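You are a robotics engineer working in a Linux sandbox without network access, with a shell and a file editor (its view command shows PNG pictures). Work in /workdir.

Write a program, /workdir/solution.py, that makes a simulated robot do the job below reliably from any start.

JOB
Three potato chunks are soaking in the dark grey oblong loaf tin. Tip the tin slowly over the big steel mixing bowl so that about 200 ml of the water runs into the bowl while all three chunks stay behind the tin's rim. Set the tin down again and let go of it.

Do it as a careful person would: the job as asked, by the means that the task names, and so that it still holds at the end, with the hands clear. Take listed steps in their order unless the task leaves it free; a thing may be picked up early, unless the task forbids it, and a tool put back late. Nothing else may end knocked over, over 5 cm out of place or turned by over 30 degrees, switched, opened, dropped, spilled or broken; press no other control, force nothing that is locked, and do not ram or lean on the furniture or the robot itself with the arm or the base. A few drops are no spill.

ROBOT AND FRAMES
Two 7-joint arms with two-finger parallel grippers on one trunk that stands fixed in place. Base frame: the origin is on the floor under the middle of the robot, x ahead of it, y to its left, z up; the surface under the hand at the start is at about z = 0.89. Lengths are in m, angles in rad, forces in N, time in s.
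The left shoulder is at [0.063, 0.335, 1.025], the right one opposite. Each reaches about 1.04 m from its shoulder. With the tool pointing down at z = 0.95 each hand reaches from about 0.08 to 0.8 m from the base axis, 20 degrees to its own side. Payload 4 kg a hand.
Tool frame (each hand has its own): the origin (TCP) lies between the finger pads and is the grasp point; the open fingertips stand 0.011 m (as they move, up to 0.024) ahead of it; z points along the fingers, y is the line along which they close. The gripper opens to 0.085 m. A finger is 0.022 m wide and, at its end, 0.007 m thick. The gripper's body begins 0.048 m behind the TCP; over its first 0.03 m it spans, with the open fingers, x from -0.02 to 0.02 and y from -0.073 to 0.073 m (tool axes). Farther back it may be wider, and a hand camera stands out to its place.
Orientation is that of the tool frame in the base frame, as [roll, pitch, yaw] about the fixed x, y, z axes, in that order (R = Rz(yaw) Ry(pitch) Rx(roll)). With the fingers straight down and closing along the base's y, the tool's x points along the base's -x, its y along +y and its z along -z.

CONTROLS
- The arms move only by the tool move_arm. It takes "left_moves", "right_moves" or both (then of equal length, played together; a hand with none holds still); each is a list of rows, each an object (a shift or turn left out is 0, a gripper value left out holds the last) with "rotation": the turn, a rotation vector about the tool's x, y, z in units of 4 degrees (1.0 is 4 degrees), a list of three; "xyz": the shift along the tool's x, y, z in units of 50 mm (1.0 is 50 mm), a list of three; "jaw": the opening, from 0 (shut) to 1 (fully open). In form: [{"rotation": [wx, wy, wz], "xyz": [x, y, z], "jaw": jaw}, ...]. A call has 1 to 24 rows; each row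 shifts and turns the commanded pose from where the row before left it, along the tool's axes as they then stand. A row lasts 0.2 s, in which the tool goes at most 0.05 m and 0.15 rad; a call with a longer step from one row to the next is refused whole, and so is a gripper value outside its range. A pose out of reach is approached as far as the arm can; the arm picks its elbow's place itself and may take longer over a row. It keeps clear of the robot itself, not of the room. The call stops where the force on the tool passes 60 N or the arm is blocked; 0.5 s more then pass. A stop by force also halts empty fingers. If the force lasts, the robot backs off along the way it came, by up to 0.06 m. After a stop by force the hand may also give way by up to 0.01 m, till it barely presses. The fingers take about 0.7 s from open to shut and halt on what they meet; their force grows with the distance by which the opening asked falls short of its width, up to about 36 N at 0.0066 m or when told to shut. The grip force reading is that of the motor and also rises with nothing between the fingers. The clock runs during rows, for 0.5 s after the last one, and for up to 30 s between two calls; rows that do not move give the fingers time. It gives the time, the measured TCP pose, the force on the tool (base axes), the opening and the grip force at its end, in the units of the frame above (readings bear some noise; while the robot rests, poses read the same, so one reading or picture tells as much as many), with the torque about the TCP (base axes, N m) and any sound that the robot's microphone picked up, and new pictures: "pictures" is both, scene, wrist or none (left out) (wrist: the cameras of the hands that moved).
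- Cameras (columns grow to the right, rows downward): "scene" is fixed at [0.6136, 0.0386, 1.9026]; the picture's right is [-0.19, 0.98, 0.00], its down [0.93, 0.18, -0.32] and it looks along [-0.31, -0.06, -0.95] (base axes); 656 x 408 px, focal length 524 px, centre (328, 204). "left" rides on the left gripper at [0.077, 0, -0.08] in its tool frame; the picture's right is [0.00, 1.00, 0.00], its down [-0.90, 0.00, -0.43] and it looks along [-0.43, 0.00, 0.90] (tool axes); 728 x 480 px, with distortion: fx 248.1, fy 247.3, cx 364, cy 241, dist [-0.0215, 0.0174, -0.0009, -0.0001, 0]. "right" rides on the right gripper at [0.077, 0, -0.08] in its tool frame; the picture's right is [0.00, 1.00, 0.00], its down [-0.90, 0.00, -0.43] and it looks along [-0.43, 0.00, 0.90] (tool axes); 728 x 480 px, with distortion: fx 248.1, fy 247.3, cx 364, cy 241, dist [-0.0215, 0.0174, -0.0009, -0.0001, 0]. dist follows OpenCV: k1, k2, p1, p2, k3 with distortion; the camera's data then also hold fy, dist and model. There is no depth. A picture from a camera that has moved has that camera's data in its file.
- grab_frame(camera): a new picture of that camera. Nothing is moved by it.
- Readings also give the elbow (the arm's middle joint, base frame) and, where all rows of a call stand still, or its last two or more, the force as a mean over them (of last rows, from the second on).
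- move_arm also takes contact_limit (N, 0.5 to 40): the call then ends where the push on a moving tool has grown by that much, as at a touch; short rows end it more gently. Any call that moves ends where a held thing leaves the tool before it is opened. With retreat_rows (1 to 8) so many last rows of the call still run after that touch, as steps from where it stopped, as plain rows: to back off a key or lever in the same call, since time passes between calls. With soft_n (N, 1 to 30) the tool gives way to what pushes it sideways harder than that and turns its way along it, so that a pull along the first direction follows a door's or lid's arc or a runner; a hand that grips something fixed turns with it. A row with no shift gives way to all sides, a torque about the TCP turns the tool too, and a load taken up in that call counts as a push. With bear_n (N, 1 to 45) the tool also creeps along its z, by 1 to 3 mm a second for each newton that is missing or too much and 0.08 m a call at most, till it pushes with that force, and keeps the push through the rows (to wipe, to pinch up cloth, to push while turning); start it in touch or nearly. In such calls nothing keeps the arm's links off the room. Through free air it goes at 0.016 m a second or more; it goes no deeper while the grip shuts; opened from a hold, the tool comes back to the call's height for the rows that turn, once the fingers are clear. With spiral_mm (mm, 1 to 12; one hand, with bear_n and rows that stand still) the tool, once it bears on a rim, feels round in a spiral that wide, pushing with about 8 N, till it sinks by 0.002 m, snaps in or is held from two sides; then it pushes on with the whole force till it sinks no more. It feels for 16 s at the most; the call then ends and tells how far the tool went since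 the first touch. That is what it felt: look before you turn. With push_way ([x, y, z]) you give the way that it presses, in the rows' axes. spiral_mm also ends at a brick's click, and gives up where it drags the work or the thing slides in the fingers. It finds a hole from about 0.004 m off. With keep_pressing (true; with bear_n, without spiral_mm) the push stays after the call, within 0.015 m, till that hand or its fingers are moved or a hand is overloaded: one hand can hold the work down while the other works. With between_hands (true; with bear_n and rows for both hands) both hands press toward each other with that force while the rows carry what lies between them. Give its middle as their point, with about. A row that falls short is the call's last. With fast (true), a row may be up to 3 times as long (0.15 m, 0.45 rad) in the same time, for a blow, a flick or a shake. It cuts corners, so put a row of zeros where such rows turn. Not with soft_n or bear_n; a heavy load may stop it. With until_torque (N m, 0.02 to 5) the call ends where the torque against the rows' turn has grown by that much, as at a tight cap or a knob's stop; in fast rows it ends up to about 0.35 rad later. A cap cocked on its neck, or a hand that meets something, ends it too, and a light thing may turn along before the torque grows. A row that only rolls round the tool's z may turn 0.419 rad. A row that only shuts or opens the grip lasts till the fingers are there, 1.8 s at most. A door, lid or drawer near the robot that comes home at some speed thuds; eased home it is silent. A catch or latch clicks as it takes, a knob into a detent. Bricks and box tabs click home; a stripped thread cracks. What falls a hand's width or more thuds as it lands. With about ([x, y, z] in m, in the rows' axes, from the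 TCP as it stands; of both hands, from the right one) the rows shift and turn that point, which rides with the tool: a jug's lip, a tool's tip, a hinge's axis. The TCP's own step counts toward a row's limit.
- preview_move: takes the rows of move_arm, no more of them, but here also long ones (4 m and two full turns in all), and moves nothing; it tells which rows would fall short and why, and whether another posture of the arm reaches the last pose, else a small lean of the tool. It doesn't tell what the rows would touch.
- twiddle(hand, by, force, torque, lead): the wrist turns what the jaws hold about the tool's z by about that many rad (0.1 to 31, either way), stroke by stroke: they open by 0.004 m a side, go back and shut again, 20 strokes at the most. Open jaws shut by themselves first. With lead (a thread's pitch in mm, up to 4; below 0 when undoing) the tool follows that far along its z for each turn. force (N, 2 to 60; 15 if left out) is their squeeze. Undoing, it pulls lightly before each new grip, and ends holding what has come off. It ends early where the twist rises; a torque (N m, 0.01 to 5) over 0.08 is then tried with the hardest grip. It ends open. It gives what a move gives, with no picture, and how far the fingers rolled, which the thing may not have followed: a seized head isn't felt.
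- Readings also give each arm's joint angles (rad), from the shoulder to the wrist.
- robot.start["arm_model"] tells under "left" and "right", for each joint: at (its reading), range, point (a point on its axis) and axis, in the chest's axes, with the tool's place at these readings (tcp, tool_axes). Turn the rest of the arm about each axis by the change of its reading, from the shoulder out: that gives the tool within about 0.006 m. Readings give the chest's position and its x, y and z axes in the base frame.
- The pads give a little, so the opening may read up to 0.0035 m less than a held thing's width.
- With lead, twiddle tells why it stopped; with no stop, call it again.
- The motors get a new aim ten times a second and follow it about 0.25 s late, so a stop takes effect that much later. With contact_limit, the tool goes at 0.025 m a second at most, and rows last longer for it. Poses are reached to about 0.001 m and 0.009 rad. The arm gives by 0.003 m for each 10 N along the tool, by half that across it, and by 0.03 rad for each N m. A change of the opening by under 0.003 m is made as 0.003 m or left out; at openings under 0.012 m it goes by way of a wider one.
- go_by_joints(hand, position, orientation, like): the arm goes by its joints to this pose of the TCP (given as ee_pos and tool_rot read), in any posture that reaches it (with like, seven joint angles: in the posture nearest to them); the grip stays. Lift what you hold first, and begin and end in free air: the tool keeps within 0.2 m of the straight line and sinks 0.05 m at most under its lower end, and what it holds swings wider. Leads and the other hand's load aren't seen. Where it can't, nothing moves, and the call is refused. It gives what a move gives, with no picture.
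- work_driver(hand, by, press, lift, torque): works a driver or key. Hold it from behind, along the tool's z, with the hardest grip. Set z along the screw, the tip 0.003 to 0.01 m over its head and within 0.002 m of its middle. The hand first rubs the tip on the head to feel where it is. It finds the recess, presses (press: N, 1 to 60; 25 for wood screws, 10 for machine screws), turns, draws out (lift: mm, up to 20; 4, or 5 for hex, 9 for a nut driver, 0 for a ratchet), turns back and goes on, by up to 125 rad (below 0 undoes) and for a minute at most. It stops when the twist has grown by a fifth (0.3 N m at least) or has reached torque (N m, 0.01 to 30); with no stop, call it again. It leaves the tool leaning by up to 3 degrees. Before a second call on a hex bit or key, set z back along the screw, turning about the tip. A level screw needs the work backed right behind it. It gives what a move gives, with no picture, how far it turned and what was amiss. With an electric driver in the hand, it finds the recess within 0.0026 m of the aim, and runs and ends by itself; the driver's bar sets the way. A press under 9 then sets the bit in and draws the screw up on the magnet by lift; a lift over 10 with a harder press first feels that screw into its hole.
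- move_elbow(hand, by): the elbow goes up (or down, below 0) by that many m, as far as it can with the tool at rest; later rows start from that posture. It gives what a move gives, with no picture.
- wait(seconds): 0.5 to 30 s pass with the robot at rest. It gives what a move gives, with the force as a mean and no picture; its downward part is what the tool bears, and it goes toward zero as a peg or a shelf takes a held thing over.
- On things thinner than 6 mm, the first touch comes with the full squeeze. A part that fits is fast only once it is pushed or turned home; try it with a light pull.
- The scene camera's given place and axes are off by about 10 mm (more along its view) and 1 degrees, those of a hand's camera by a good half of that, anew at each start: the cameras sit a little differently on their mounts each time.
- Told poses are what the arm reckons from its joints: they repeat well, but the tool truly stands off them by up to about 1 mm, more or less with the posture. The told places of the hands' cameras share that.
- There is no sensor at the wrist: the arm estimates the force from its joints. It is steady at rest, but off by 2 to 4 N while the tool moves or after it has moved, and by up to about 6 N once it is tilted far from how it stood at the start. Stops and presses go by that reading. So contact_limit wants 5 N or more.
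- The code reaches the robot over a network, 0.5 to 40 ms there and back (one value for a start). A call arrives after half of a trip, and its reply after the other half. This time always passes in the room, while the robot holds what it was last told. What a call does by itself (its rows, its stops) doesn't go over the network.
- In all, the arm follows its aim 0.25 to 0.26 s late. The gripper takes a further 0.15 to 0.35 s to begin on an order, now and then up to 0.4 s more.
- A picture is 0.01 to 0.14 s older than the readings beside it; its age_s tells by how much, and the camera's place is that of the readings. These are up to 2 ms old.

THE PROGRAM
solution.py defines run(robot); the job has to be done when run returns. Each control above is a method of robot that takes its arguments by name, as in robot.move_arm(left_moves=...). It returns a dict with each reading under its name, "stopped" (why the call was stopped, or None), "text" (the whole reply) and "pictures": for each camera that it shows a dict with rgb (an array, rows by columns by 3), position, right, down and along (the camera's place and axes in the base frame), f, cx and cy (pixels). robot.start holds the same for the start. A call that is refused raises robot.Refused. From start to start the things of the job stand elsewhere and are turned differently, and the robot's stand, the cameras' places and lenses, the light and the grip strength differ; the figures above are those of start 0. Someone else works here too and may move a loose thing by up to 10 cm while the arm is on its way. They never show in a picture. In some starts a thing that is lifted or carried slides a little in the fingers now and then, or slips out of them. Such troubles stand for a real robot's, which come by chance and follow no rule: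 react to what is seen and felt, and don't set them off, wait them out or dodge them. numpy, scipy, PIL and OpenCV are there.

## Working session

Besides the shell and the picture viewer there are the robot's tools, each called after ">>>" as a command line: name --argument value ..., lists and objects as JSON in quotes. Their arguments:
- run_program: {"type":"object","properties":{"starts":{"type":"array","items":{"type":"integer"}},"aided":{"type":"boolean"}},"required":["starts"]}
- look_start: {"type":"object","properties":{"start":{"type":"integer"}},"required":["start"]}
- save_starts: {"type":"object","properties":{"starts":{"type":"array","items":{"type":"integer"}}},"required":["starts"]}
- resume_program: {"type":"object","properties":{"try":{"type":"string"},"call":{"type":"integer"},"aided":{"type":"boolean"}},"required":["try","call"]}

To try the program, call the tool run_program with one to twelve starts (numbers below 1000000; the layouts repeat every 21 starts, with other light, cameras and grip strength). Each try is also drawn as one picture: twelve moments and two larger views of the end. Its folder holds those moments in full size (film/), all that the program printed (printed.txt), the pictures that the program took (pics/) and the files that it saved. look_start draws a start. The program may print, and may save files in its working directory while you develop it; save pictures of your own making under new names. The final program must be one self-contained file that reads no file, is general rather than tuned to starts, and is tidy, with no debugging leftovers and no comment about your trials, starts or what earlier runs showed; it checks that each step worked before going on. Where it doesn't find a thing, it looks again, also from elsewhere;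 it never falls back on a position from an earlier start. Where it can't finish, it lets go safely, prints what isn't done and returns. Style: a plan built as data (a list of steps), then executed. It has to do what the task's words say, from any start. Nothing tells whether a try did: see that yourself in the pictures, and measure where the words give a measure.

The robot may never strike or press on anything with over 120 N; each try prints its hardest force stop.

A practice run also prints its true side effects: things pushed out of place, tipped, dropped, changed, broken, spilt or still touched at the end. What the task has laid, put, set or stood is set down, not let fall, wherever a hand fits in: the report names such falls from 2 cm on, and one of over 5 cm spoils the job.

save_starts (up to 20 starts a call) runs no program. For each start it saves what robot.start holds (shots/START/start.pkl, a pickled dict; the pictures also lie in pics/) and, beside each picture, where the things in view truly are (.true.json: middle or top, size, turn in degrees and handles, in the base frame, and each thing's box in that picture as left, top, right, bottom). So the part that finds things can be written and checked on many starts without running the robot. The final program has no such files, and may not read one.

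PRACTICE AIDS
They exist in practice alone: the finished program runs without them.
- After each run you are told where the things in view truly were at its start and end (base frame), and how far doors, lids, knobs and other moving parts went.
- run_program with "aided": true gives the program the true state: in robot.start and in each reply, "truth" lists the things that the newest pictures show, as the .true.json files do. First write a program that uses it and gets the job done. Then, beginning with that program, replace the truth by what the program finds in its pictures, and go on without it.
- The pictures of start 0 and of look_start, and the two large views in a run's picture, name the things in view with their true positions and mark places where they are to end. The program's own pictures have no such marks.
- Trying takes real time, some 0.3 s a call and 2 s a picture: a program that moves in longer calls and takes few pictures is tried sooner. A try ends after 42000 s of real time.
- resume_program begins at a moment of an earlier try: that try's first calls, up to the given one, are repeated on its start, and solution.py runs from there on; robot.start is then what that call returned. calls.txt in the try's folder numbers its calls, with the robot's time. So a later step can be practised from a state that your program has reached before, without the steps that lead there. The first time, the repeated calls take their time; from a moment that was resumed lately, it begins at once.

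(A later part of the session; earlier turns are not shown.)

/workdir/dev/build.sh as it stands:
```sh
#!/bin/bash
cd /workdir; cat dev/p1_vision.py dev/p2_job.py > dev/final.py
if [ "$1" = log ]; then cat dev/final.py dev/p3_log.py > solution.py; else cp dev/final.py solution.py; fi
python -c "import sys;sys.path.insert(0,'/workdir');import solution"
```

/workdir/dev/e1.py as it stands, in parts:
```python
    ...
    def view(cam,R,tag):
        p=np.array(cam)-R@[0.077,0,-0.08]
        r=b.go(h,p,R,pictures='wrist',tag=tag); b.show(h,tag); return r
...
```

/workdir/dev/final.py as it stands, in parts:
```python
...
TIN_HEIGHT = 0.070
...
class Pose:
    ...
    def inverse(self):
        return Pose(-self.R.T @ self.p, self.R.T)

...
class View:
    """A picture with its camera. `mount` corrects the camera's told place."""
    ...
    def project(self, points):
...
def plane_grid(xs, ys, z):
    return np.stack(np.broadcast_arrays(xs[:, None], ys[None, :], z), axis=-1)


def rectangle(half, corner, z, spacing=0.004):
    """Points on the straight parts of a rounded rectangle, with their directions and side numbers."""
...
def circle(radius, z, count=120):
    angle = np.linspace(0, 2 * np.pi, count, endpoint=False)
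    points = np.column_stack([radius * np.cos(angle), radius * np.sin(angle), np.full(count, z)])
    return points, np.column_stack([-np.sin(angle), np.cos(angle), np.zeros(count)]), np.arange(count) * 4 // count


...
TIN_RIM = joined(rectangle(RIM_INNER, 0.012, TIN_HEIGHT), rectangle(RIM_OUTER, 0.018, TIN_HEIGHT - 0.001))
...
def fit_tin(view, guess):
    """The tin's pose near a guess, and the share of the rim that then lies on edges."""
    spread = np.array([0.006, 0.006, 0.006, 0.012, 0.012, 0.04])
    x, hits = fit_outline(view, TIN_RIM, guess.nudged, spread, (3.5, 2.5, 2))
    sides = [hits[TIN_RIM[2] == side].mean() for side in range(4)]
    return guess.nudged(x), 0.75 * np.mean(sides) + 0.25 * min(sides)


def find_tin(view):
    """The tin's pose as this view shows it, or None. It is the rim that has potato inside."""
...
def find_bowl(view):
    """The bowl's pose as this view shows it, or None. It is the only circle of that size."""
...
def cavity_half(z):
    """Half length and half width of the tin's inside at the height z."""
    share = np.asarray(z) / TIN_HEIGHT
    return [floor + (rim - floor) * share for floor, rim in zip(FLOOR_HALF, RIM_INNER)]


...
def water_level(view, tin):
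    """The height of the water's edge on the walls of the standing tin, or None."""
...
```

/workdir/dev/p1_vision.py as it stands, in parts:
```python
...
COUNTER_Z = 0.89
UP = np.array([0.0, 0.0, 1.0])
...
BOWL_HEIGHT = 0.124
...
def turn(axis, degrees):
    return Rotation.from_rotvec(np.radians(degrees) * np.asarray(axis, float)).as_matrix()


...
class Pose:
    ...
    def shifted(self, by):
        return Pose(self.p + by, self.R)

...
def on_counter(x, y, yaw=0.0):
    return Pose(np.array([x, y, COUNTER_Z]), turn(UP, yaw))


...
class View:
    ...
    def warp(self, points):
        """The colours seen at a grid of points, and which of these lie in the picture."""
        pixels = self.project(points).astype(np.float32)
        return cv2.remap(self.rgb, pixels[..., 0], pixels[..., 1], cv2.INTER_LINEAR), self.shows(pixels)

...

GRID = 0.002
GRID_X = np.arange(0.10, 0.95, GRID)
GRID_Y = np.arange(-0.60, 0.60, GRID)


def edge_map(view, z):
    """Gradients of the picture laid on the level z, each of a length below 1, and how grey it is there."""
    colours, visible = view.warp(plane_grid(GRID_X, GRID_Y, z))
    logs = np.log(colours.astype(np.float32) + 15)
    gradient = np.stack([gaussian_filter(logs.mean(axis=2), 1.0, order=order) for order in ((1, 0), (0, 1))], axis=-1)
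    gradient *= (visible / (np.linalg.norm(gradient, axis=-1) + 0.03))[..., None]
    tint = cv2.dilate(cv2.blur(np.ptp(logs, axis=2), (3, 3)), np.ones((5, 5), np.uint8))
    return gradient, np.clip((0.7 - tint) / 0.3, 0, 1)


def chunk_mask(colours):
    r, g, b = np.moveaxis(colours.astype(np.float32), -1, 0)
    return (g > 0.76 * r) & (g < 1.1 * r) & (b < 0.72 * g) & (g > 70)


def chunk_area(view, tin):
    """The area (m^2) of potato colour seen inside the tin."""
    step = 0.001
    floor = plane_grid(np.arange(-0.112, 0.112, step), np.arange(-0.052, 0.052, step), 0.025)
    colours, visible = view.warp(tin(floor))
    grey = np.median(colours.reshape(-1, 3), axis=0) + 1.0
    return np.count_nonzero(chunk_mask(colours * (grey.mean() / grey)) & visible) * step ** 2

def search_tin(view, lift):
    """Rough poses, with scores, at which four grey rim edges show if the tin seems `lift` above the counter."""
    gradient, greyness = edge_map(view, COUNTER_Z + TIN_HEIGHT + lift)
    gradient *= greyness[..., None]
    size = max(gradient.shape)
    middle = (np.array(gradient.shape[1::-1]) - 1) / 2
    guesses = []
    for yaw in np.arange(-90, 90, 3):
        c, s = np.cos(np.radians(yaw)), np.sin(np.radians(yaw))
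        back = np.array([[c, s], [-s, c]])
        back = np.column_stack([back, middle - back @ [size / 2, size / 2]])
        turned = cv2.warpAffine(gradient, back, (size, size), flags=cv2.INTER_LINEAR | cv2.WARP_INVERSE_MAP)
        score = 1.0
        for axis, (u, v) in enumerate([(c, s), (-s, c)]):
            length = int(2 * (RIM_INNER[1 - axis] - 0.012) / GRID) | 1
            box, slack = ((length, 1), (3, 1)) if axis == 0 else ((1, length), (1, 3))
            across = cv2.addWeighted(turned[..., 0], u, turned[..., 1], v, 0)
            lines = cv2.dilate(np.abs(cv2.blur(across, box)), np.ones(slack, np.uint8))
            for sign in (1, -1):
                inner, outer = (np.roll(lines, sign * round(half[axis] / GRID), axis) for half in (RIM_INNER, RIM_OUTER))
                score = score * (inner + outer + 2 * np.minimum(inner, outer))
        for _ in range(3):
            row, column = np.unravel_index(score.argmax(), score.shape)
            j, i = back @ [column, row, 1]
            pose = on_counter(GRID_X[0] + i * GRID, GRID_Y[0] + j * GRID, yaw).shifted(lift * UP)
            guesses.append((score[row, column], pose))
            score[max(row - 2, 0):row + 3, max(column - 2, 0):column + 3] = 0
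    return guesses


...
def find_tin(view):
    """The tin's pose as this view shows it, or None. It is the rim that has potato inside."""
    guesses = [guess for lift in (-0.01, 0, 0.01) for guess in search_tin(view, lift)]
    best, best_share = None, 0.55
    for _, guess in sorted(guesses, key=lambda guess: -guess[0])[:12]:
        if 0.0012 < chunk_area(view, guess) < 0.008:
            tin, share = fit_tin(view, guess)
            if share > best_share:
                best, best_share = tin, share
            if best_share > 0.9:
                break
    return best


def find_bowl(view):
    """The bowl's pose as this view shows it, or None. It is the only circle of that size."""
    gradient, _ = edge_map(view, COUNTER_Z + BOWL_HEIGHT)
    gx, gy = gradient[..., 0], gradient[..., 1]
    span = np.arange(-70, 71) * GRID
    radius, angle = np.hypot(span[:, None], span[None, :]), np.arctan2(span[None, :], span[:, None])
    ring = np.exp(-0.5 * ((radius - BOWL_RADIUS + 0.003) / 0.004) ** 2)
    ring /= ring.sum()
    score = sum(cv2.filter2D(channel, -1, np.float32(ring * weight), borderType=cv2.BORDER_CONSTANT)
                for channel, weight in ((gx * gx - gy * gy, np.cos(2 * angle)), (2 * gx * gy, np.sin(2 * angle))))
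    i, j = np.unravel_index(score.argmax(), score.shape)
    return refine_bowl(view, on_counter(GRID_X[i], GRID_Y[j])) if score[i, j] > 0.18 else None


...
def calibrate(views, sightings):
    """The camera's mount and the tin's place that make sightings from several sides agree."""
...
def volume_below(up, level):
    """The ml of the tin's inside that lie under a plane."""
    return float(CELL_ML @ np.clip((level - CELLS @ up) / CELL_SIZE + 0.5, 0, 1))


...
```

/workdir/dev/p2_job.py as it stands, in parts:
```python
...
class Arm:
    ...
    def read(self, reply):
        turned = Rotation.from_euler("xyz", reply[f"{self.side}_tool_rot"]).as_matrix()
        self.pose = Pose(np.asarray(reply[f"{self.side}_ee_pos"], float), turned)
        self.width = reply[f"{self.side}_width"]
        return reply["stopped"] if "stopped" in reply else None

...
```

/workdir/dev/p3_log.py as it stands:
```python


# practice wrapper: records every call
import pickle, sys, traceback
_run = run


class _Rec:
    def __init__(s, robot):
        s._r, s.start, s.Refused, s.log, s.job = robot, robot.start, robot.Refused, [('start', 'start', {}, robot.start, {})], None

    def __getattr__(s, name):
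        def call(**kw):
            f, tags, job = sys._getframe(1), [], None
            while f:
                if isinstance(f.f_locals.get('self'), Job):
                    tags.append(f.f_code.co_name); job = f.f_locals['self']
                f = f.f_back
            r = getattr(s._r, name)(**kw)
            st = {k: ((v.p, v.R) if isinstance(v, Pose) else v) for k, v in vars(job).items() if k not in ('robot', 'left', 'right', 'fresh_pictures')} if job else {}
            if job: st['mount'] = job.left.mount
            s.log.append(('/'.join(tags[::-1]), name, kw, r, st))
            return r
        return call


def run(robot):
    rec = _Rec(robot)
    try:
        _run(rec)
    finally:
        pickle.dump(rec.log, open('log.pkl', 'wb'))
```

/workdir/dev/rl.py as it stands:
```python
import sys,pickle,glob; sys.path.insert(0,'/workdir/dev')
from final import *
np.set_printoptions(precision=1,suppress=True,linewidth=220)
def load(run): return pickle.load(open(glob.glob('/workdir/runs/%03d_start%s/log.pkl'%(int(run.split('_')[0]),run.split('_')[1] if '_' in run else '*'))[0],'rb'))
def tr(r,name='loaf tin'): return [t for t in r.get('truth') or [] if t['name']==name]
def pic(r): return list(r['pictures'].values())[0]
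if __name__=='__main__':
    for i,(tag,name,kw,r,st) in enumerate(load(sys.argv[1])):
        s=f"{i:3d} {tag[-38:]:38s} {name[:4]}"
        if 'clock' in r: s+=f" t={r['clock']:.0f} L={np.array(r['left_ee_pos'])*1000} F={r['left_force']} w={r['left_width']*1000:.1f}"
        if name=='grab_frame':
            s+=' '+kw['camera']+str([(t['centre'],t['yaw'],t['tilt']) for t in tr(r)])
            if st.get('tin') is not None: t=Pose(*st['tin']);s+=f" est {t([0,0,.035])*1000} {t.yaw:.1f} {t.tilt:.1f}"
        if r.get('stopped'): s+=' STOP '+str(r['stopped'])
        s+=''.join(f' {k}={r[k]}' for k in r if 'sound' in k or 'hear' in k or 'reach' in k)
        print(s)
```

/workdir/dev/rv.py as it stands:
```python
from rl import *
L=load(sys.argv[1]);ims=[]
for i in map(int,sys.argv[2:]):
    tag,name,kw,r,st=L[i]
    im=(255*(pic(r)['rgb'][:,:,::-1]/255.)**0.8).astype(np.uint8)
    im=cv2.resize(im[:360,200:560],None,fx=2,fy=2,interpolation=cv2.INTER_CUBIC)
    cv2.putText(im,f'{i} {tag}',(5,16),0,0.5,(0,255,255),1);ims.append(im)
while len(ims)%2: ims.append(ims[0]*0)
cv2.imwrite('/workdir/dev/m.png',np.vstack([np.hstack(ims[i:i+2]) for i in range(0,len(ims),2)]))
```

>>> run_program --starts '[4]' --aided true

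```text
start 4: the program ran to its end; ended at 143 s after 70 calls; force stops 0; side effects: none; picture: runs/009_start4/film.png
truly, at the start (base frame, m): loaf tin middle [0.43, 0.12, 0.925], turned 180.0 degrees; steel mixing bowl middle [0.449, -0.213, 0.952], turned 179.0 degrees; potato chunk middle [0.431, 0.119, 0.91], turned 180.0 degrees; potato chunk middle [0.496, 0.118, 0.909], turned 180.0 degrees; wire clasp middle [0.68, -0.286, 1.029], turned to 0.0 degrees (shut 0.0, open 150.0); rosemary sprig middle [0.447, -0.503, 0.966], turned 134.0 degrees; red onion slice middle [0.486, -0.466, 0.938], turned -153.0 degrees
truly, at the end (base frame, m): loaf tin middle [0.43, 0.12, 0.925], turned 180.0 degrees; steel mixing bowl middle [0.449, -0.213, 0.952], turned 179.0 degrees; potato chunk middle [0.383, 0.096, 0.91], turned -177.0 degrees; potato chunk middle [0.421, 0.094, 0.909], turned 170.0 degrees; potato chunk middle [0.346, 0.103, 0.907], turned -177.0 degrees; red onion slice middle [0.486, -0.466, 0.938], turned -153.0 degrees; potato chunk middle [0.454, -0.484, 0.923], turned 114.0 degrees; potato chunk middle [0.528, -0.477, 0.934], turned -58.0 degrees; tomato wedge middle [0.51, -0.47, 0.905], turned -42.0 degrees; wire clasp middle [0.68, -0.286, 1.029], turned to 0.0 degrees (shut 0.0, open 150.0); salt jar lid middle [0.704, -0.338, 1.03], turned to -0.0 degrees (shut 0.0, open 125.0); shaker cap middle [0.715, -0.425, 0.979], turned 180.0 degrees; salt jar middle [0.704, -0.338, 0.954], turned -155.0 degrees; pepper shaker middle [0.715, -0.425, 0.938], turned 180.0 degrees; roasting pan middle [0.421, -0.646, 0.927], turned -156.0 degrees; square plate middle [0.75, 0.035, 0.903], turned -168.0 degrees
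truly, parts that move: wire clasp turns from 0 (shut) to 150 (open) degrees: 0 at the start, 0 to 0 on the way, 0 at the end; salt jar lid turns from 0 (shut) to 125 (open) degrees: -0 at the start, -0 to -0 on the way, -0 at the end; cutlery drawer slides from 0 (shut) to 400 (open) mm: 0 at the start, 0 to 0 on the way, 0 at the end
The tin holds 685 ml.
At 20.4 degrees: 167 ml poured (by tilt 167, in bowl None).
At 20.9 degrees: 183 ml poured (by tilt 183, in bowl None).
At 21.3 degrees: 195 ml poured (by tilt 200, in bowl 195.2907306872646).
The tin holds 514 ml, less by 171; bowl 183.9221412490251; chunks 0.89.
Done.
```

```bash
cd /workdir/dev; cat > held.py <<'E'
from rl import *
for run in sys.argv[1:]:
  L=load(run);print('==',run)
  for i,(tag,name,kw,r,st) in enumerate(L):
    if name=='grab_frame' and st.get('grasp') is not None and tr(r):
        q=[x[3] for x in L[:i] if 'clock' in x[3]][-1];t=Pose(*st['tin']);k=tr(r)[0]
        print(i,tag[:18],kw['camera'][0],'t',q['clock'],'w',q['left_width'],'g',q['left_grasp_force'],'true-est',(np.array(k['centre'])-t([0,0,.035]))*1000,'yaw',(k['yaw']+90)%180-90,round(t.yaw,1),'tilt',k['tilt'],round(t.tilt,1))
E
python held.py 9_4; python rv.py 9_4 38 43 48 70
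```

```text
== 9_4
19 grip/track_tin l t 37.0 w 0.0064 g 37.3 true-est [0. 1. 0.] yaw 0.0 -0.1 tilt 0 0.0
22 lift/track_tin l t 39.9 w 0.0064 g 37.6 true-est [-0.7  0.9  0.3] yaw 0.0 -0.1 tilt 0 0.6
25 lift/track_tin l t 45.7 w 0.0064 g 37.8 true-est [ 0.3  0.5 -0.7] yaw 0.0 -0.2 tilt 0 0.3
26 carry r t 45.7 w 0.0064 g 37.8 true-est [ 0.3  1.2 -0.4] yaw 0.0 -0.2 tilt 0 0.4
30 carry/track_tin l t 54.4 w 0.0064 g 37.7 true-est [-0.4  1.3 -0.3] yaw 25.0 24.6 tilt 0 0.4
31 carry r t 54.4 w 0.0064 g 37.7 true-est [-0.4  1.1  0.2] yaw 25.0 24.6 tilt 0 0.4
34 pour/track_tin l t 60.5 w 0.0064 g 37.3 true-est [-0.9  0.6 -0.3] yaw 25.0 25.1 tilt 13 13.2
38 pour r t 76.4 w 0.0064 g 37.6 true-est [-0.5  1.6 -0.2] yaw 24.0 23.8 tilt 20 20.4
40 pour/track_tin l t 77.5 w 0.0064 g 37.4 true-est [-0.5  1.6 -0.2] yaw 24.0 23.8 tilt 20 20.4
43 pour r t 87.0 w 0.0064 g 37.4 true-est [-0.4  0.8  0.4] yaw 24.0 23.9 tilt 21 20.9
45 pour/track_tin l t 88.2 w 0.0064 g 37.7 true-est [-0.4  0.8  0.4] yaw 24.0 23.9 tilt 21 20.9
48 pour r t 97.1 w 0.0064 g 37.9 true-est [-0.3  0.8  0.6] yaw 24.0 24.2 tilt 21 21.3
52 level/track_tin l t 106.4 w 0.0064 g 37.6 true-est [-1.1  0.4  0.3] yaw 25.0 24.9 tilt 0 0.4
57 set_down/track_tin l t 118.7 w 0.0064 g 38.0 true-est [ 0.1  1.1 -0.1] yaw 0.0 -0.2 tilt 0 0.1
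61 set_down/track_tin l t 123.9 w 0.0064 g 37.7 true-est [ 0.   1.2 -7.4] yaw 0.0 -0.1 tilt 0 0.3
```

View /workdir/dev/m.png

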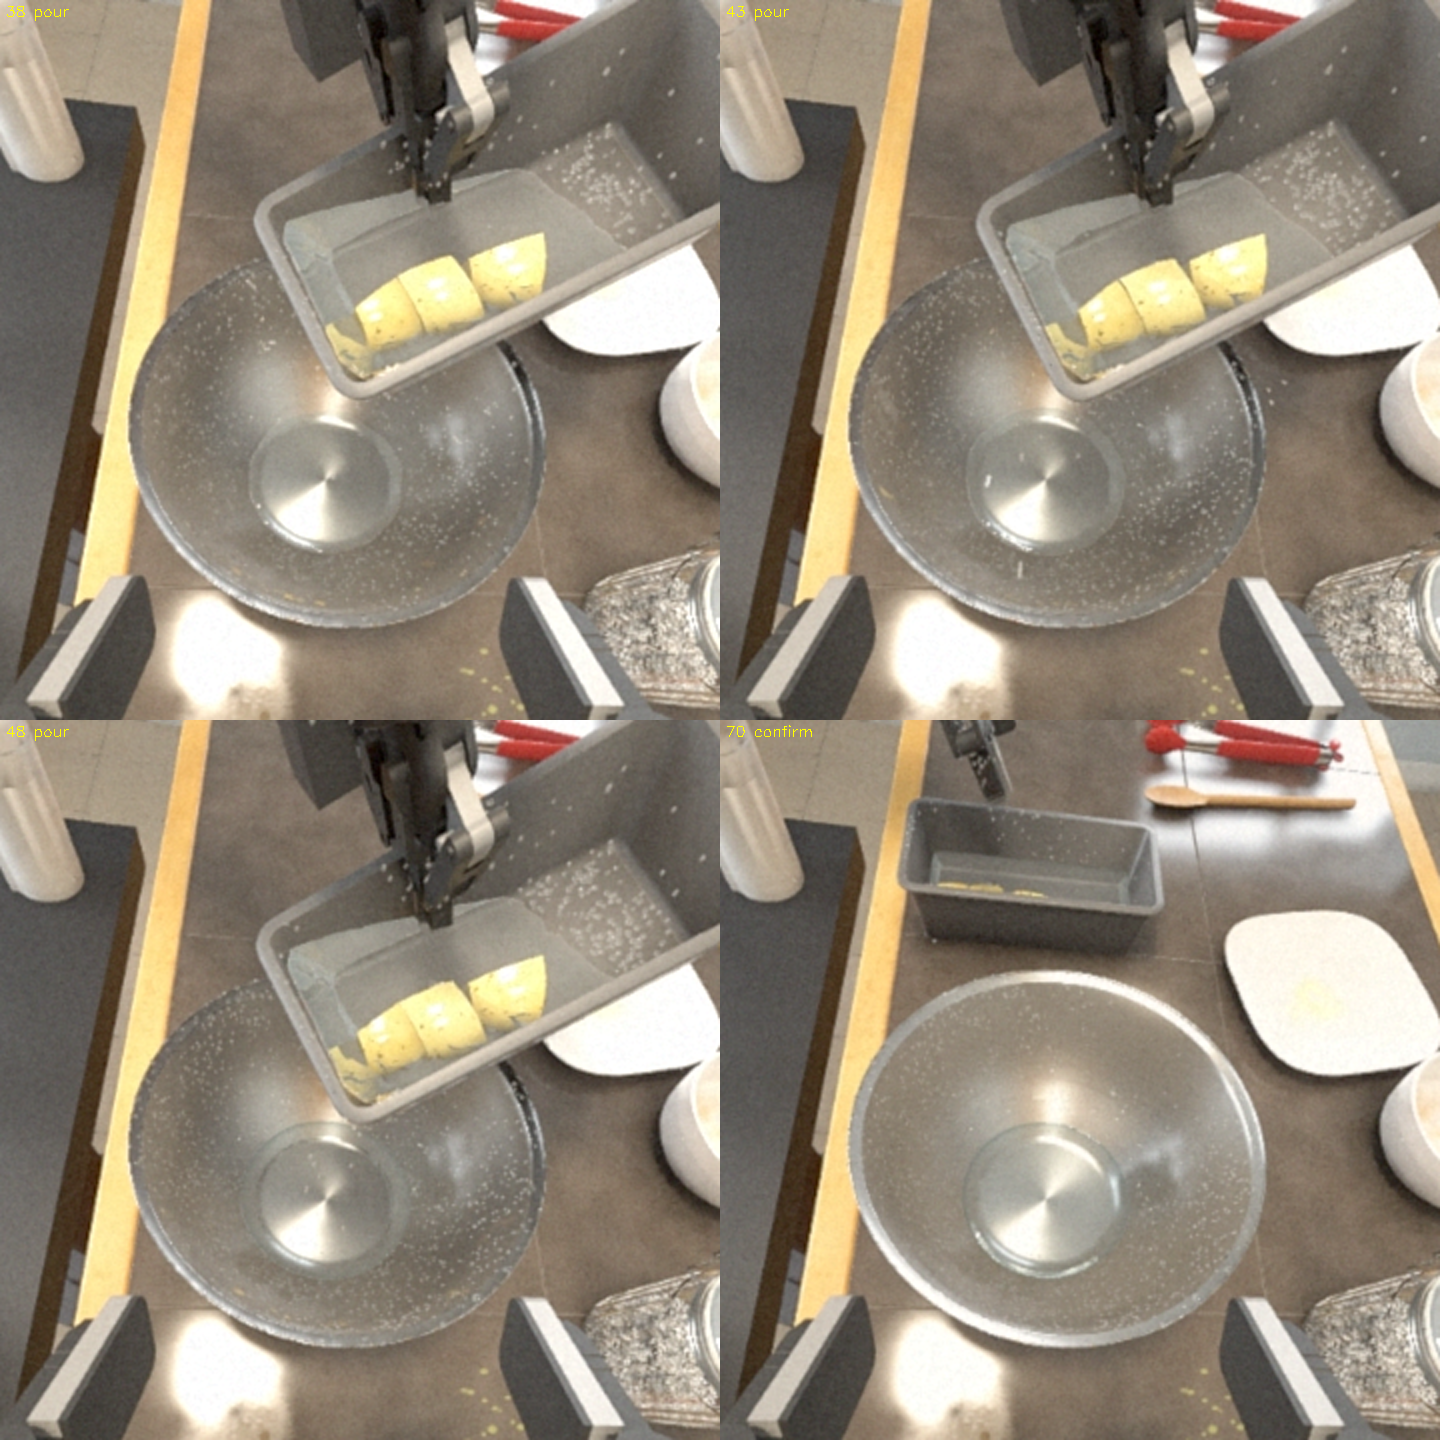

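```bash
cd /workdir/dev; cat > gv.py <<'E'
from rl import *
import os
def gauge_views(run):
    L=load(run)
    return [(i,tag,View(pic(r))) for i,(tag,name,kw,r,st) in enumerate(L) if name=='grab_frame' and 'inspect' in tag]
if __name__=='__main__':
  ims=[]
  for a in sys.argv[1:]:
    run,i=a.split(':');v=View(pic(load(run)[int(i)][3]));t=find_tin(v);z=water_level(v,t)
    print(a,t.p*1000,round(t.tilt,2),round(fit_tin(v,t)[1],2),z)
    g=plane_grid(np.arange(.14,-.14,-.0004),np.arange(.08,-.08,-.0004),TIN_HEIGHT)
    px=v.project(t(g)).astype(np.float32);im=cv2.remap(v.rgb,px[...,0],px[...,1],cv2.INTER_CUBIC)[:,:,::-1]
    m=np.median(im[200:500,100:300]);im=np.clip((im-m)*1.8+120,0,255).astype(np.uint8).copy()
    def mark(P,col):
        c=t.inverse()(v.camera.p);Q=c+(P-c)*((TIN_HEIGHT-c[2])/(P[:,2]-c[2]))[:,None]
        for q in Q[::5]: cv2.circle(im,(int((.08-q[1])/.0004),int((.14-q[0])/.0004)),1,col,-1)
    mark(TIN_RIM[0],(0,0,255))
    if z: mark(rectangle(cavity_half(z),.012,z)[0],(0,255,0))
    cv2.putText(im,a,(5,16),0,0.6,(0,255,255),1);ims.append(im)
  while len(ims)%4: ims.append(ims[0]*0)
  cv2.imwrite('m.png',np.vstack([np.hstack(ims[i:i+4]) for i in range(0,len(ims),4)]))
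E
python gv.py 7_6:6 7_6:9 7_7:6 7_7:9 7_5:6 7_5:9 7_1:6 7_1:9
```

```text
7_6:6 [462.  175.4 882.5] 0.42 0.55 0.026399230894822382
7_6:9 [480.3 173.  898.1] 1.2 0.67 0.03648391652029142
7_7:6 [479.5 122.6 901.3] 1.87 0.62 0.0357749517487713
7_7:9 [480.6 120.1 899.5] 0.56 0.75 0.038918168681579574
7_5:6 [482.3 170.1 892. ] 0.56 0.76 0.034509716194354056
7_5:9 [479.5 172.3 891.8] 0.27 0.98 0.0343412420400554
7_1:6 [483.3 167.9 891.6] 0.2 0.86 0.03278008056701088
7_1:9 [482.  172.5 891.5] 0.37 0.91 0.032602761890806464
```

View /workdir/dev/m.png

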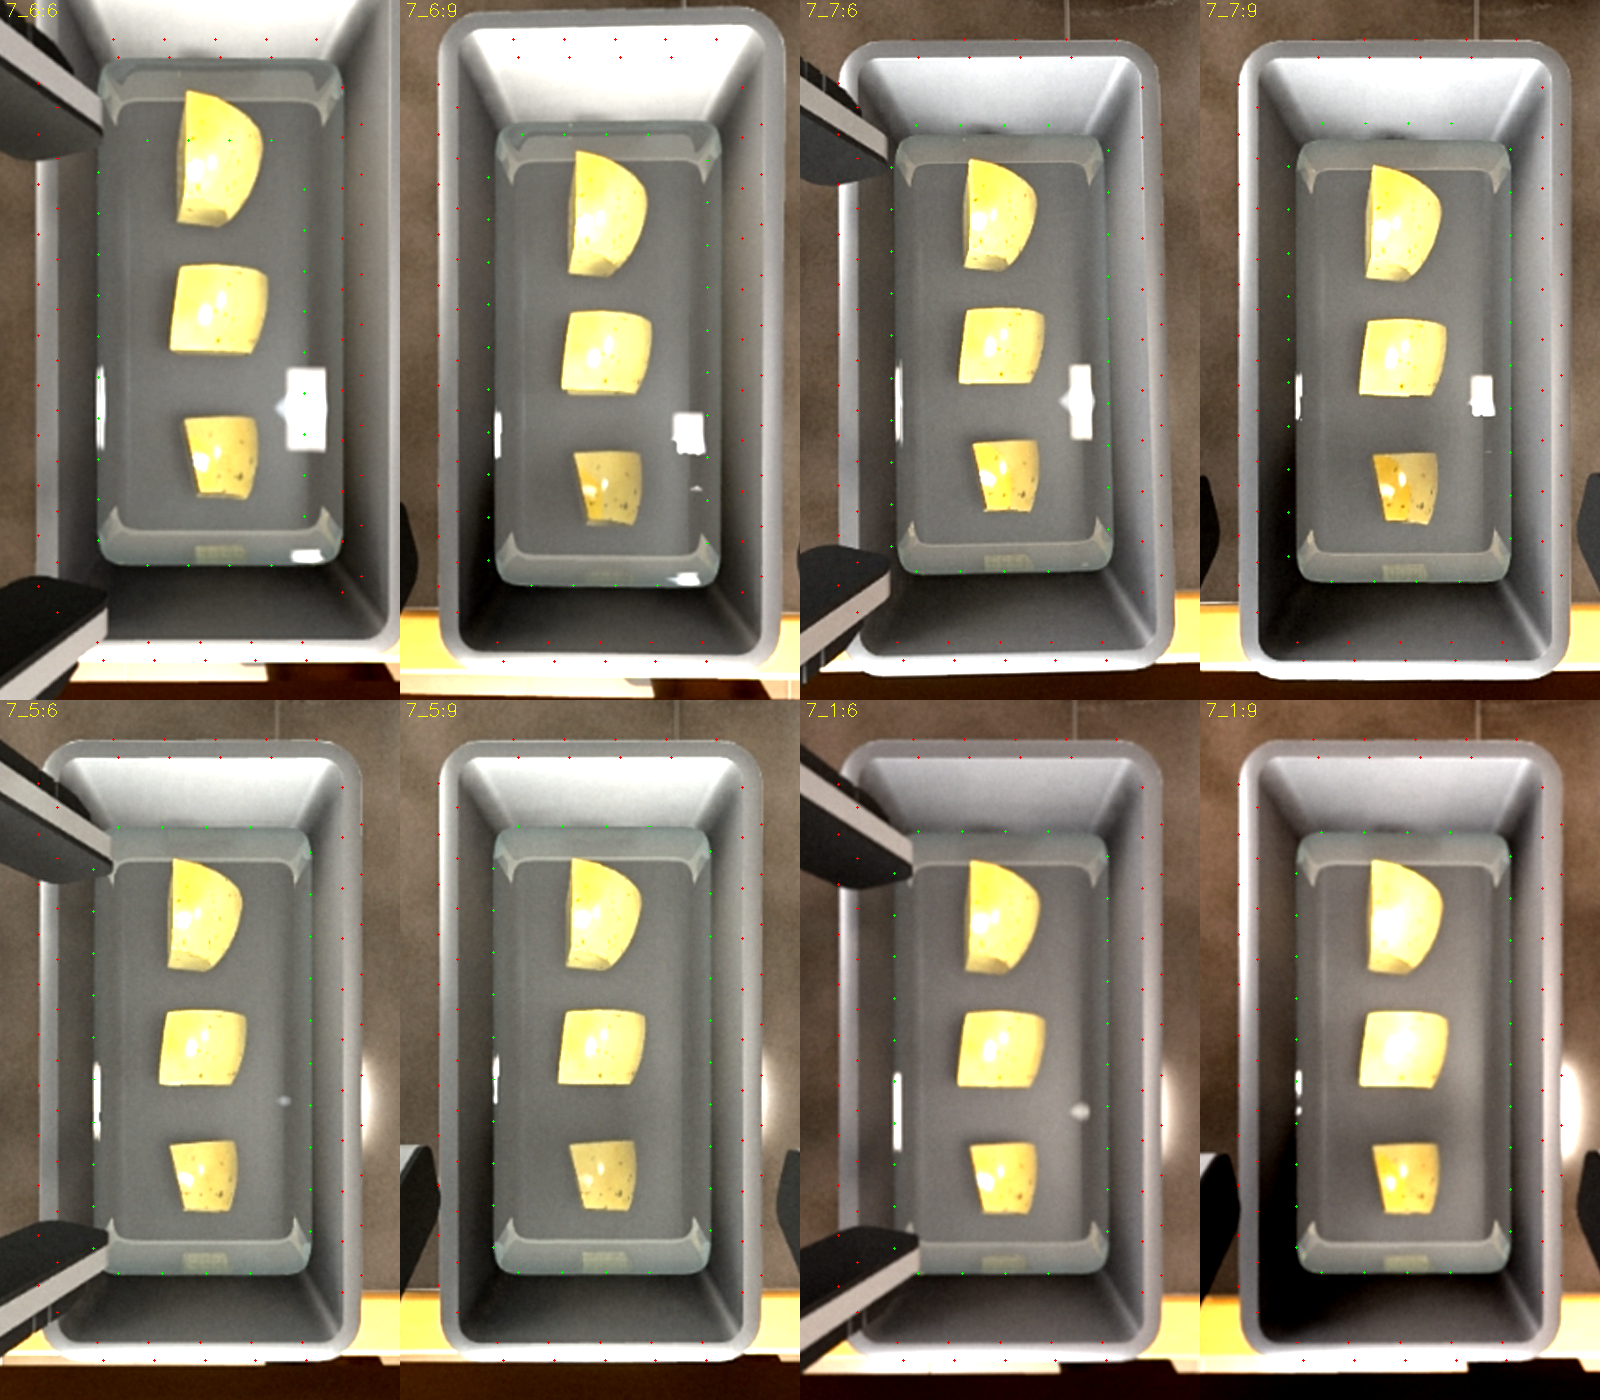

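```bash
cd /workdir/dev; python - <<'E'
s=open('p1_vision.py').read()
a=s.index('GRID = 0.002');b=s.index('def chunk_mask')
s=s[:a]+'''GRID = 0.002
GRID_X = np.arange(0.15, 0.90, GRID)
GRID_Y = np.arange(-0.55, 0.55, GRID)
DEPTH_DOUBT = 0.036


def seeming_levels(view, z):
    """The heights at which a level z may seem to lie, as a camera's told place is unsure along its view."""
    step = 0.025 * (view.camera.p[2] - z)
    count = int(np.ceil(DEPTH_DOUBT / step))
    return z + step * np.arange(-count, count + 1)


def edge_map(view, z):
    """The picture laid on the level z: its gradients (each shorter than 1), its greyness and its first cell's place."""
    colours, visible = view.warp(plane_grid(GRID_X, GRID_Y, z))
    column, row, width, height = cv2.boundingRect(visible.astype(np.uint8)) if visible.any() else (0, 0, 9, 9)
    part = np.s_[row:row + height, column:column + width]
    logs = np.log(colours[part].astype(np.float32) + 15)
    gradient = np.stack([gaussian_filter(logs.mean(axis=2), 1.0, order=order) for order in ((1, 0), (0, 1))], axis=-1)
    gradient *= (visible[part] / (np.linalg.norm(gradient, axis=-1) + 0.03))[..., None]
    tint = cv2.dilate(cv2.blur(np.ptp(logs, axis=2), (3, 3)), np.ones((5, 5), np.uint8))
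    return gradient, np.clip((0.7 - tint) / 0.3, 0, 1), np.array([GRID_X[row], GRID_Y[column]])


'''+s[b:]
s=s.replace('''def search_tin(view, lift):
    """Rough poses, with scores, at which four grey rim edges show if the tin seems `lift` above the counter."""
    gradient, greyness = edge_map(view, COUNTER_Z + TIN_HEIGHT + lift)''','''def search_tin(view, z):
    """Rough poses, with scores, at which four grey rim edges show on the level z."""
    gradient, greyness, origin = edge_map(view, z)''')
s=s.replace('''        for _ in range(3):
            row, column = np.unravel_index(score.argmax(), score.shape)
            j, i = back @ [column, row, 1]
            pose = on_counter(GRID_X[0] + i * GRID, GRID_Y[0] + j * GRID, yaw).shifted(lift * UP)
            guesses.append((score[row, column], pose))
            score[max(row - 2, 0):row + 3, max(column - 2, 0):column + 3] = 0
''','''        row, column = np.unravel_index(score.argmax(), score.shape)
        place = origin + GRID * (back @ [column, row, 1])[::-1]
        guesses.append((score[row, column], Pose(np.append(place, z - TIN_HEIGHT), turn(UP, yaw))))
''')
s=s.replace("for lift in (-0.01, 0, 0.01) for guess in search_tin(view, lift)]","for z in seeming_levels(view, COUNTER_Z + TIN_HEIGHT) for guess in search_tin(view, z)]")
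s=s.replace("    gradient, _ = edge_map(view, COUNTER_Z + BOWL_HEIGHT)\n","    gradient, _, origin = edge_map(view, COUNTER_Z + BOWL_HEIGHT)\n")
s=s.replace("on_counter(GRID_X[i], GRID_Y[j])","on_counter(*(origin + GRID * np.array([i, j])))")
open('p1_vision.py','w').write(s)
E
cd ..; dev/build.sh log; cd dev; cat > t7.py <<'E'
from gv import *
import time
for run in sys.argv[1:]:
    prev=None
    for i,tag,v in gauge_views(run)[:10]:
        t0=time.time();t=find_tin(v)
        if t is None: print(run,i,None);continue
        z=water_level(v,t);cal=''
        if prev and i==prev[0]+3:
            c=calibrate([prev[1],v],[prev[2],t]);cal=c and f'mount {c[0][:3]*1000} {np.degrees(c[0][3:])} tin {c[1].p[:2]*1000} {c[1].yaw:.1f}'
        prev=(i,v,t)
        print(run,i,tag[:5],t.p*1000,f'tilt {t.tilt:.2f} share {fit_tin(v,t)[1]:.2f}',z and f'z {z*1000:.2f} {volume_below(UP,z):.0f}ml',f'{time.time()-t0:.1f}s',cal,flush=True)
E
export OMP_NUM_THREADS=1; python t7.py 6_0 7_1 7_3 7_5 9_4 > /tmp/a.txt & python t7.py 7_6 7_7 > /tmp/b.txt; wait; cat /tmp/a.txt /tmp/b.txt
```

```text
6_0 6 gauge [428.5 175.2 893.6] tilt 0.71 share 0.73 z 35.86 683ml 2.3s 
6_0 9 gauge [421.3 169.7 890.9] tilt 1.78 share 0.95 z 36.25 692ml 2.2s mount [ -0.3 -10.1   2.5] [-0.9  0.4 -0. ] tin [426.8 167.3] -0.3
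6_0 53 confi [428.4 175.6 894. ] tilt 0.36 share 0.75 z 26.69 485ml 2.2s 
6_0 56 confi [423.9 168.4 893.6] tilt 0.58 share 0.95 z 27.15 495ml 1.8s mount [-2.3 -4.3  3.8] [ 0.4  0.2 -0. ] tin [429.9 169.8] -0.2
7_1 6 gauge [483.3 167.9 891.6] tilt 0.20 share 0.86 z 32.85 617ml 2.3s 
7_1 9 gauge [490.8 177.4 878.8] tilt 0.26 share 0.73 z 52.63 1074ml 2.6s None
7_1 64 confi [482.6 167.3 891.6] tilt 0.10 share 0.77 z 30.10 558ml 2.4s 
7_1 67 confi [481.1 171.8 891.7] tilt 0.12 share 0.89 z 29.96 555ml 2.3s mount [2.9 2.  1.6] [0.1 0.  0. ] tin [479.6 168.8] 0.4
7_3 6 gauge [427.2 225.2 902.3] tilt 0.55 share 0.87 z 31.08 579ml 2.1s 
7_3 9 gauge [425.4 217.1 902.3] tilt 0.55 share 0.96 z 31.13 580ml 1.7s mount [-4.7 -6.  12.3] [-0.3  0.4  0. ] tin [430.2 220.2] -0.1
7_3 65 confi [410.7 234.5 879.9] tilt 0.28 share 0.73 z 15.51 257ml 2.1s 
7_3 68 confi [425.2 217.6 902.2] tilt 0.55 share 0.92 z 22.64 400ml 1.7s None
7_5 6 gauge [482.3 170.1 892. ] tilt 0.55 share 0.76 z 34.51 654ml 2.3s 
7_5 9 gauge [479.5 172.3 891.8] tilt 0.27 share 0.98 z 34.34 650ml 2.1s mount [ 0.9 -1.   1.9] [-0.1  0.3  0. ] tin [479.8 170. ] -0.5
7_5 69 confi [471.3 174.3 879.5] tilt 0.47 share 0.77 z 24.17 432ml 2.2s 
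7_5 72 confi [477.  172.  891.8] tilt 0.32 share 0.99 z 27.75 507ml 1.8s None
9_4 6 gauge [433.5 125.7 902. ] tilt 0.34 share 0.87 z 35.51 676ml 2.2s 
9_4 9 gauge [423.5 123.4 901.4] tilt 0.30 share 0.99 z 36.08 688ml 1.8s mount [ 2.9 -5.6 11.6] [0.2 0.1 0. ] tin [430. 120.] 0.0
9_4 66 confi [433.5 126.5 901.8] tilt 0.06 share 0.87 z 28.08 514ml 2.2s 
9_4 69 confi [404.2 134.5 875.2] tilt 0.94 share 0.72 z 20.63 359ml 2.2s None
7_6 6 gauge [478.8 167.3 909.3] tilt 0.32 share 0.87 z 33.75 637ml 2.2s 
7_6 9 gauge [482.4 168.1 909.3] tilt 0.45 share 0.75 z 33.49 631ml 2.3s mount [-1.   3.2 19.2] [ 0.2 -0.1  0. ] tin [480.  169.7] 0.4
7_6 12 gauge [480.6 168.9 909.7] tilt 0.55 share 0.87 z 33.28 627ml 2.4s mount [-0.3  3.1 19.4] [ 0.2 -0.2  0. ] tin [480.2 169.4] 0.3
7_6 15 gauge [483.9 169.6 909.2] tilt 0.31 share 0.96 z 33.31 627ml 2.0s mount [-0.6  3.2 19.4] [ 0.3 -0.2  0.1] tin [480.4 169.4] 0.3
7_6 18 gauge [477.9 166.  909. ] tilt 0.30 share 0.85 z 33.69 636ml 2.4s mount [-0.7  2.9 19.3] [ 0.2 -0.1  0. ] tin [480.6 169.3] 0.4
7_6 21 gauge [481.1 166.6 909.1] tilt 0.41 share 0.96 z 33.09 622ml 2.0s mount [-0.4  2.9 19.2] [ 0.2 -0.2  0. ] tin [480.4 169.5] 0.4
7_6 24 gauge [479.2 167.4 909.2] tilt 0.49 share 0.88 z 33.39 629ml 2.2s mount [ 0.2  2.9 19. ] [ 0.2 -0.3  0. ] tin [480.4 169.3] 0.4
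7_6 27 gauge [482.6 167.8 909.4] tilt 0.37 share 0.97 z 33.26 626ml 1.8s mount [-0.3  3.1 19.1] [ 0.3 -0.3  0. ] tin [480.8 169.2] 0.4
7_7 6 gauge [482.3 124.3 900. ] tilt 3.41 share 0.59 None 2.1s 
7_7 9 gauge [478.5 118.6 901.9] tilt 2.01 share 0.73 z 34.58 655ml 2.2s mount [10.7 -9.1 11.1] [-0.9 -2.5  0. ] tin [483.  116.9] 0.1
7_7 12 gauge [478.7 123.6 904.3] tilt 0.51 share 0.87 z 31.20 581ml 2.3s mount [ 1.  -4.9 13. ] [-1.1 -0.4  0.1] tin [478.3 120.5] -0.5
7_7 15 gauge [478.3 119.5 904.9] tilt 0.39 share 0.98 z 31.33 584ml 1.8s mount [-0.4 -1.5 14.5] [ 0.2 -0.3  0. ] tin [479.4 120. ] -0.1
7_7 18 gauge [459.2 134.3 875.8] tilt 0.84 share 0.61 z 24.64 442ml 2.4s None
7_7 21 gauge [479.8 119.4 898.9] tilt 0.71 share 0.73 z 40.39 785ml 2.5s None
7_7 27 gauge [462.7 129.5 883.6] tilt 0.91 share 0.70 z 25.38 457ml 2.3s 
7_7 30 gauge [479.8 119.6 901.6] tilt 2.13 share 0.70 z 35.17 668ml 2.3s None
7_7 33 gauge [478.8 123.7 904.5] tilt 0.47 share 0.89 z 31.31 584ml 2.4s mount [-2.7  5.6 13. ] [ 1.5 -0.3 -0.1] tin [481.7 123.2] 0.4
7_7 36 gauge [478.1 119.3 904.9] tilt 0.35 share 0.99 z 31.22 582ml 1.9s mount [-0.5 -1.7 14.6] [ 0.2 -0.3  0. ] tin [479.3 119.9] -0.0
```

```bash
cd /workdir/dev; cat > br.py <<'E'
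from rl import *
ims=[]
for run in sys.argv[1:]:
    L=load(run);v=View(pic(L[3][3]));b=find_bowl(v);print(run,b.p*1000,tr(L[3][3],'steel mixing bowl')[0]['centre'],tr(L[3][3],'steel mixing bowl')[0]['yaw'])
    r=np.arange(0.108,0.142,0.0002);a=np.linspace(0,2*np.pi,700)
    P=np.stack(np.broadcast_arrays(r[:,None]*np.cos(a),r[:,None]*np.sin(a),BOWL_HEIGHT),-1)
    px=v.project(b(P)).astype(np.float32);c=cv2.remap(v.rgb,px[...,0],px[...,1],cv2.INTER_CUBIC)[:,:,::-1].copy()
    c[105,::12]=(0,0,255);cv2.putText(c,run,(5,16),0,0.6,(0,255,255),1);ims.append(c)
while len(ims)%2: ims.append(ims[0]*0)
cv2.imwrite('m.png',np.vstack([np.hstack(ims[i:i+2]) for i in range(0,len(ims),2)]))
E
python br.py 6_0 7_1 7_3 7_4 7_5 7_6 7_7 9_4
```

```text
6_0 [ 468.8 -134.5  890.8] [0.464, -0.139, 0.952] 6.0
7_1 [ 478.6 -120.8  888.7] [0.482, -0.125, 0.952] 87.0
7_3 [ 440.6 -103.2  880.1] [0.435, -0.11, 0.952] 2.0
7_4 [ 451.4 -209.8  892.7] [0.449, -0.213, 0.952] 179.0
7_5 [ 492.6 -149.6  895.6] [0.492, -0.144, 0.952] 5.0
7_6 [ 499.5 -178.3  899.3] [0.498, -0.172, 0.952] -12.0
7_7 [ 479.9 -223.6  898.3] [0.482, -0.219, 0.952] -65.0
9_4 [ 451.3 -210.   892.7] [0.449, -0.213, 0.952] 179.0
```

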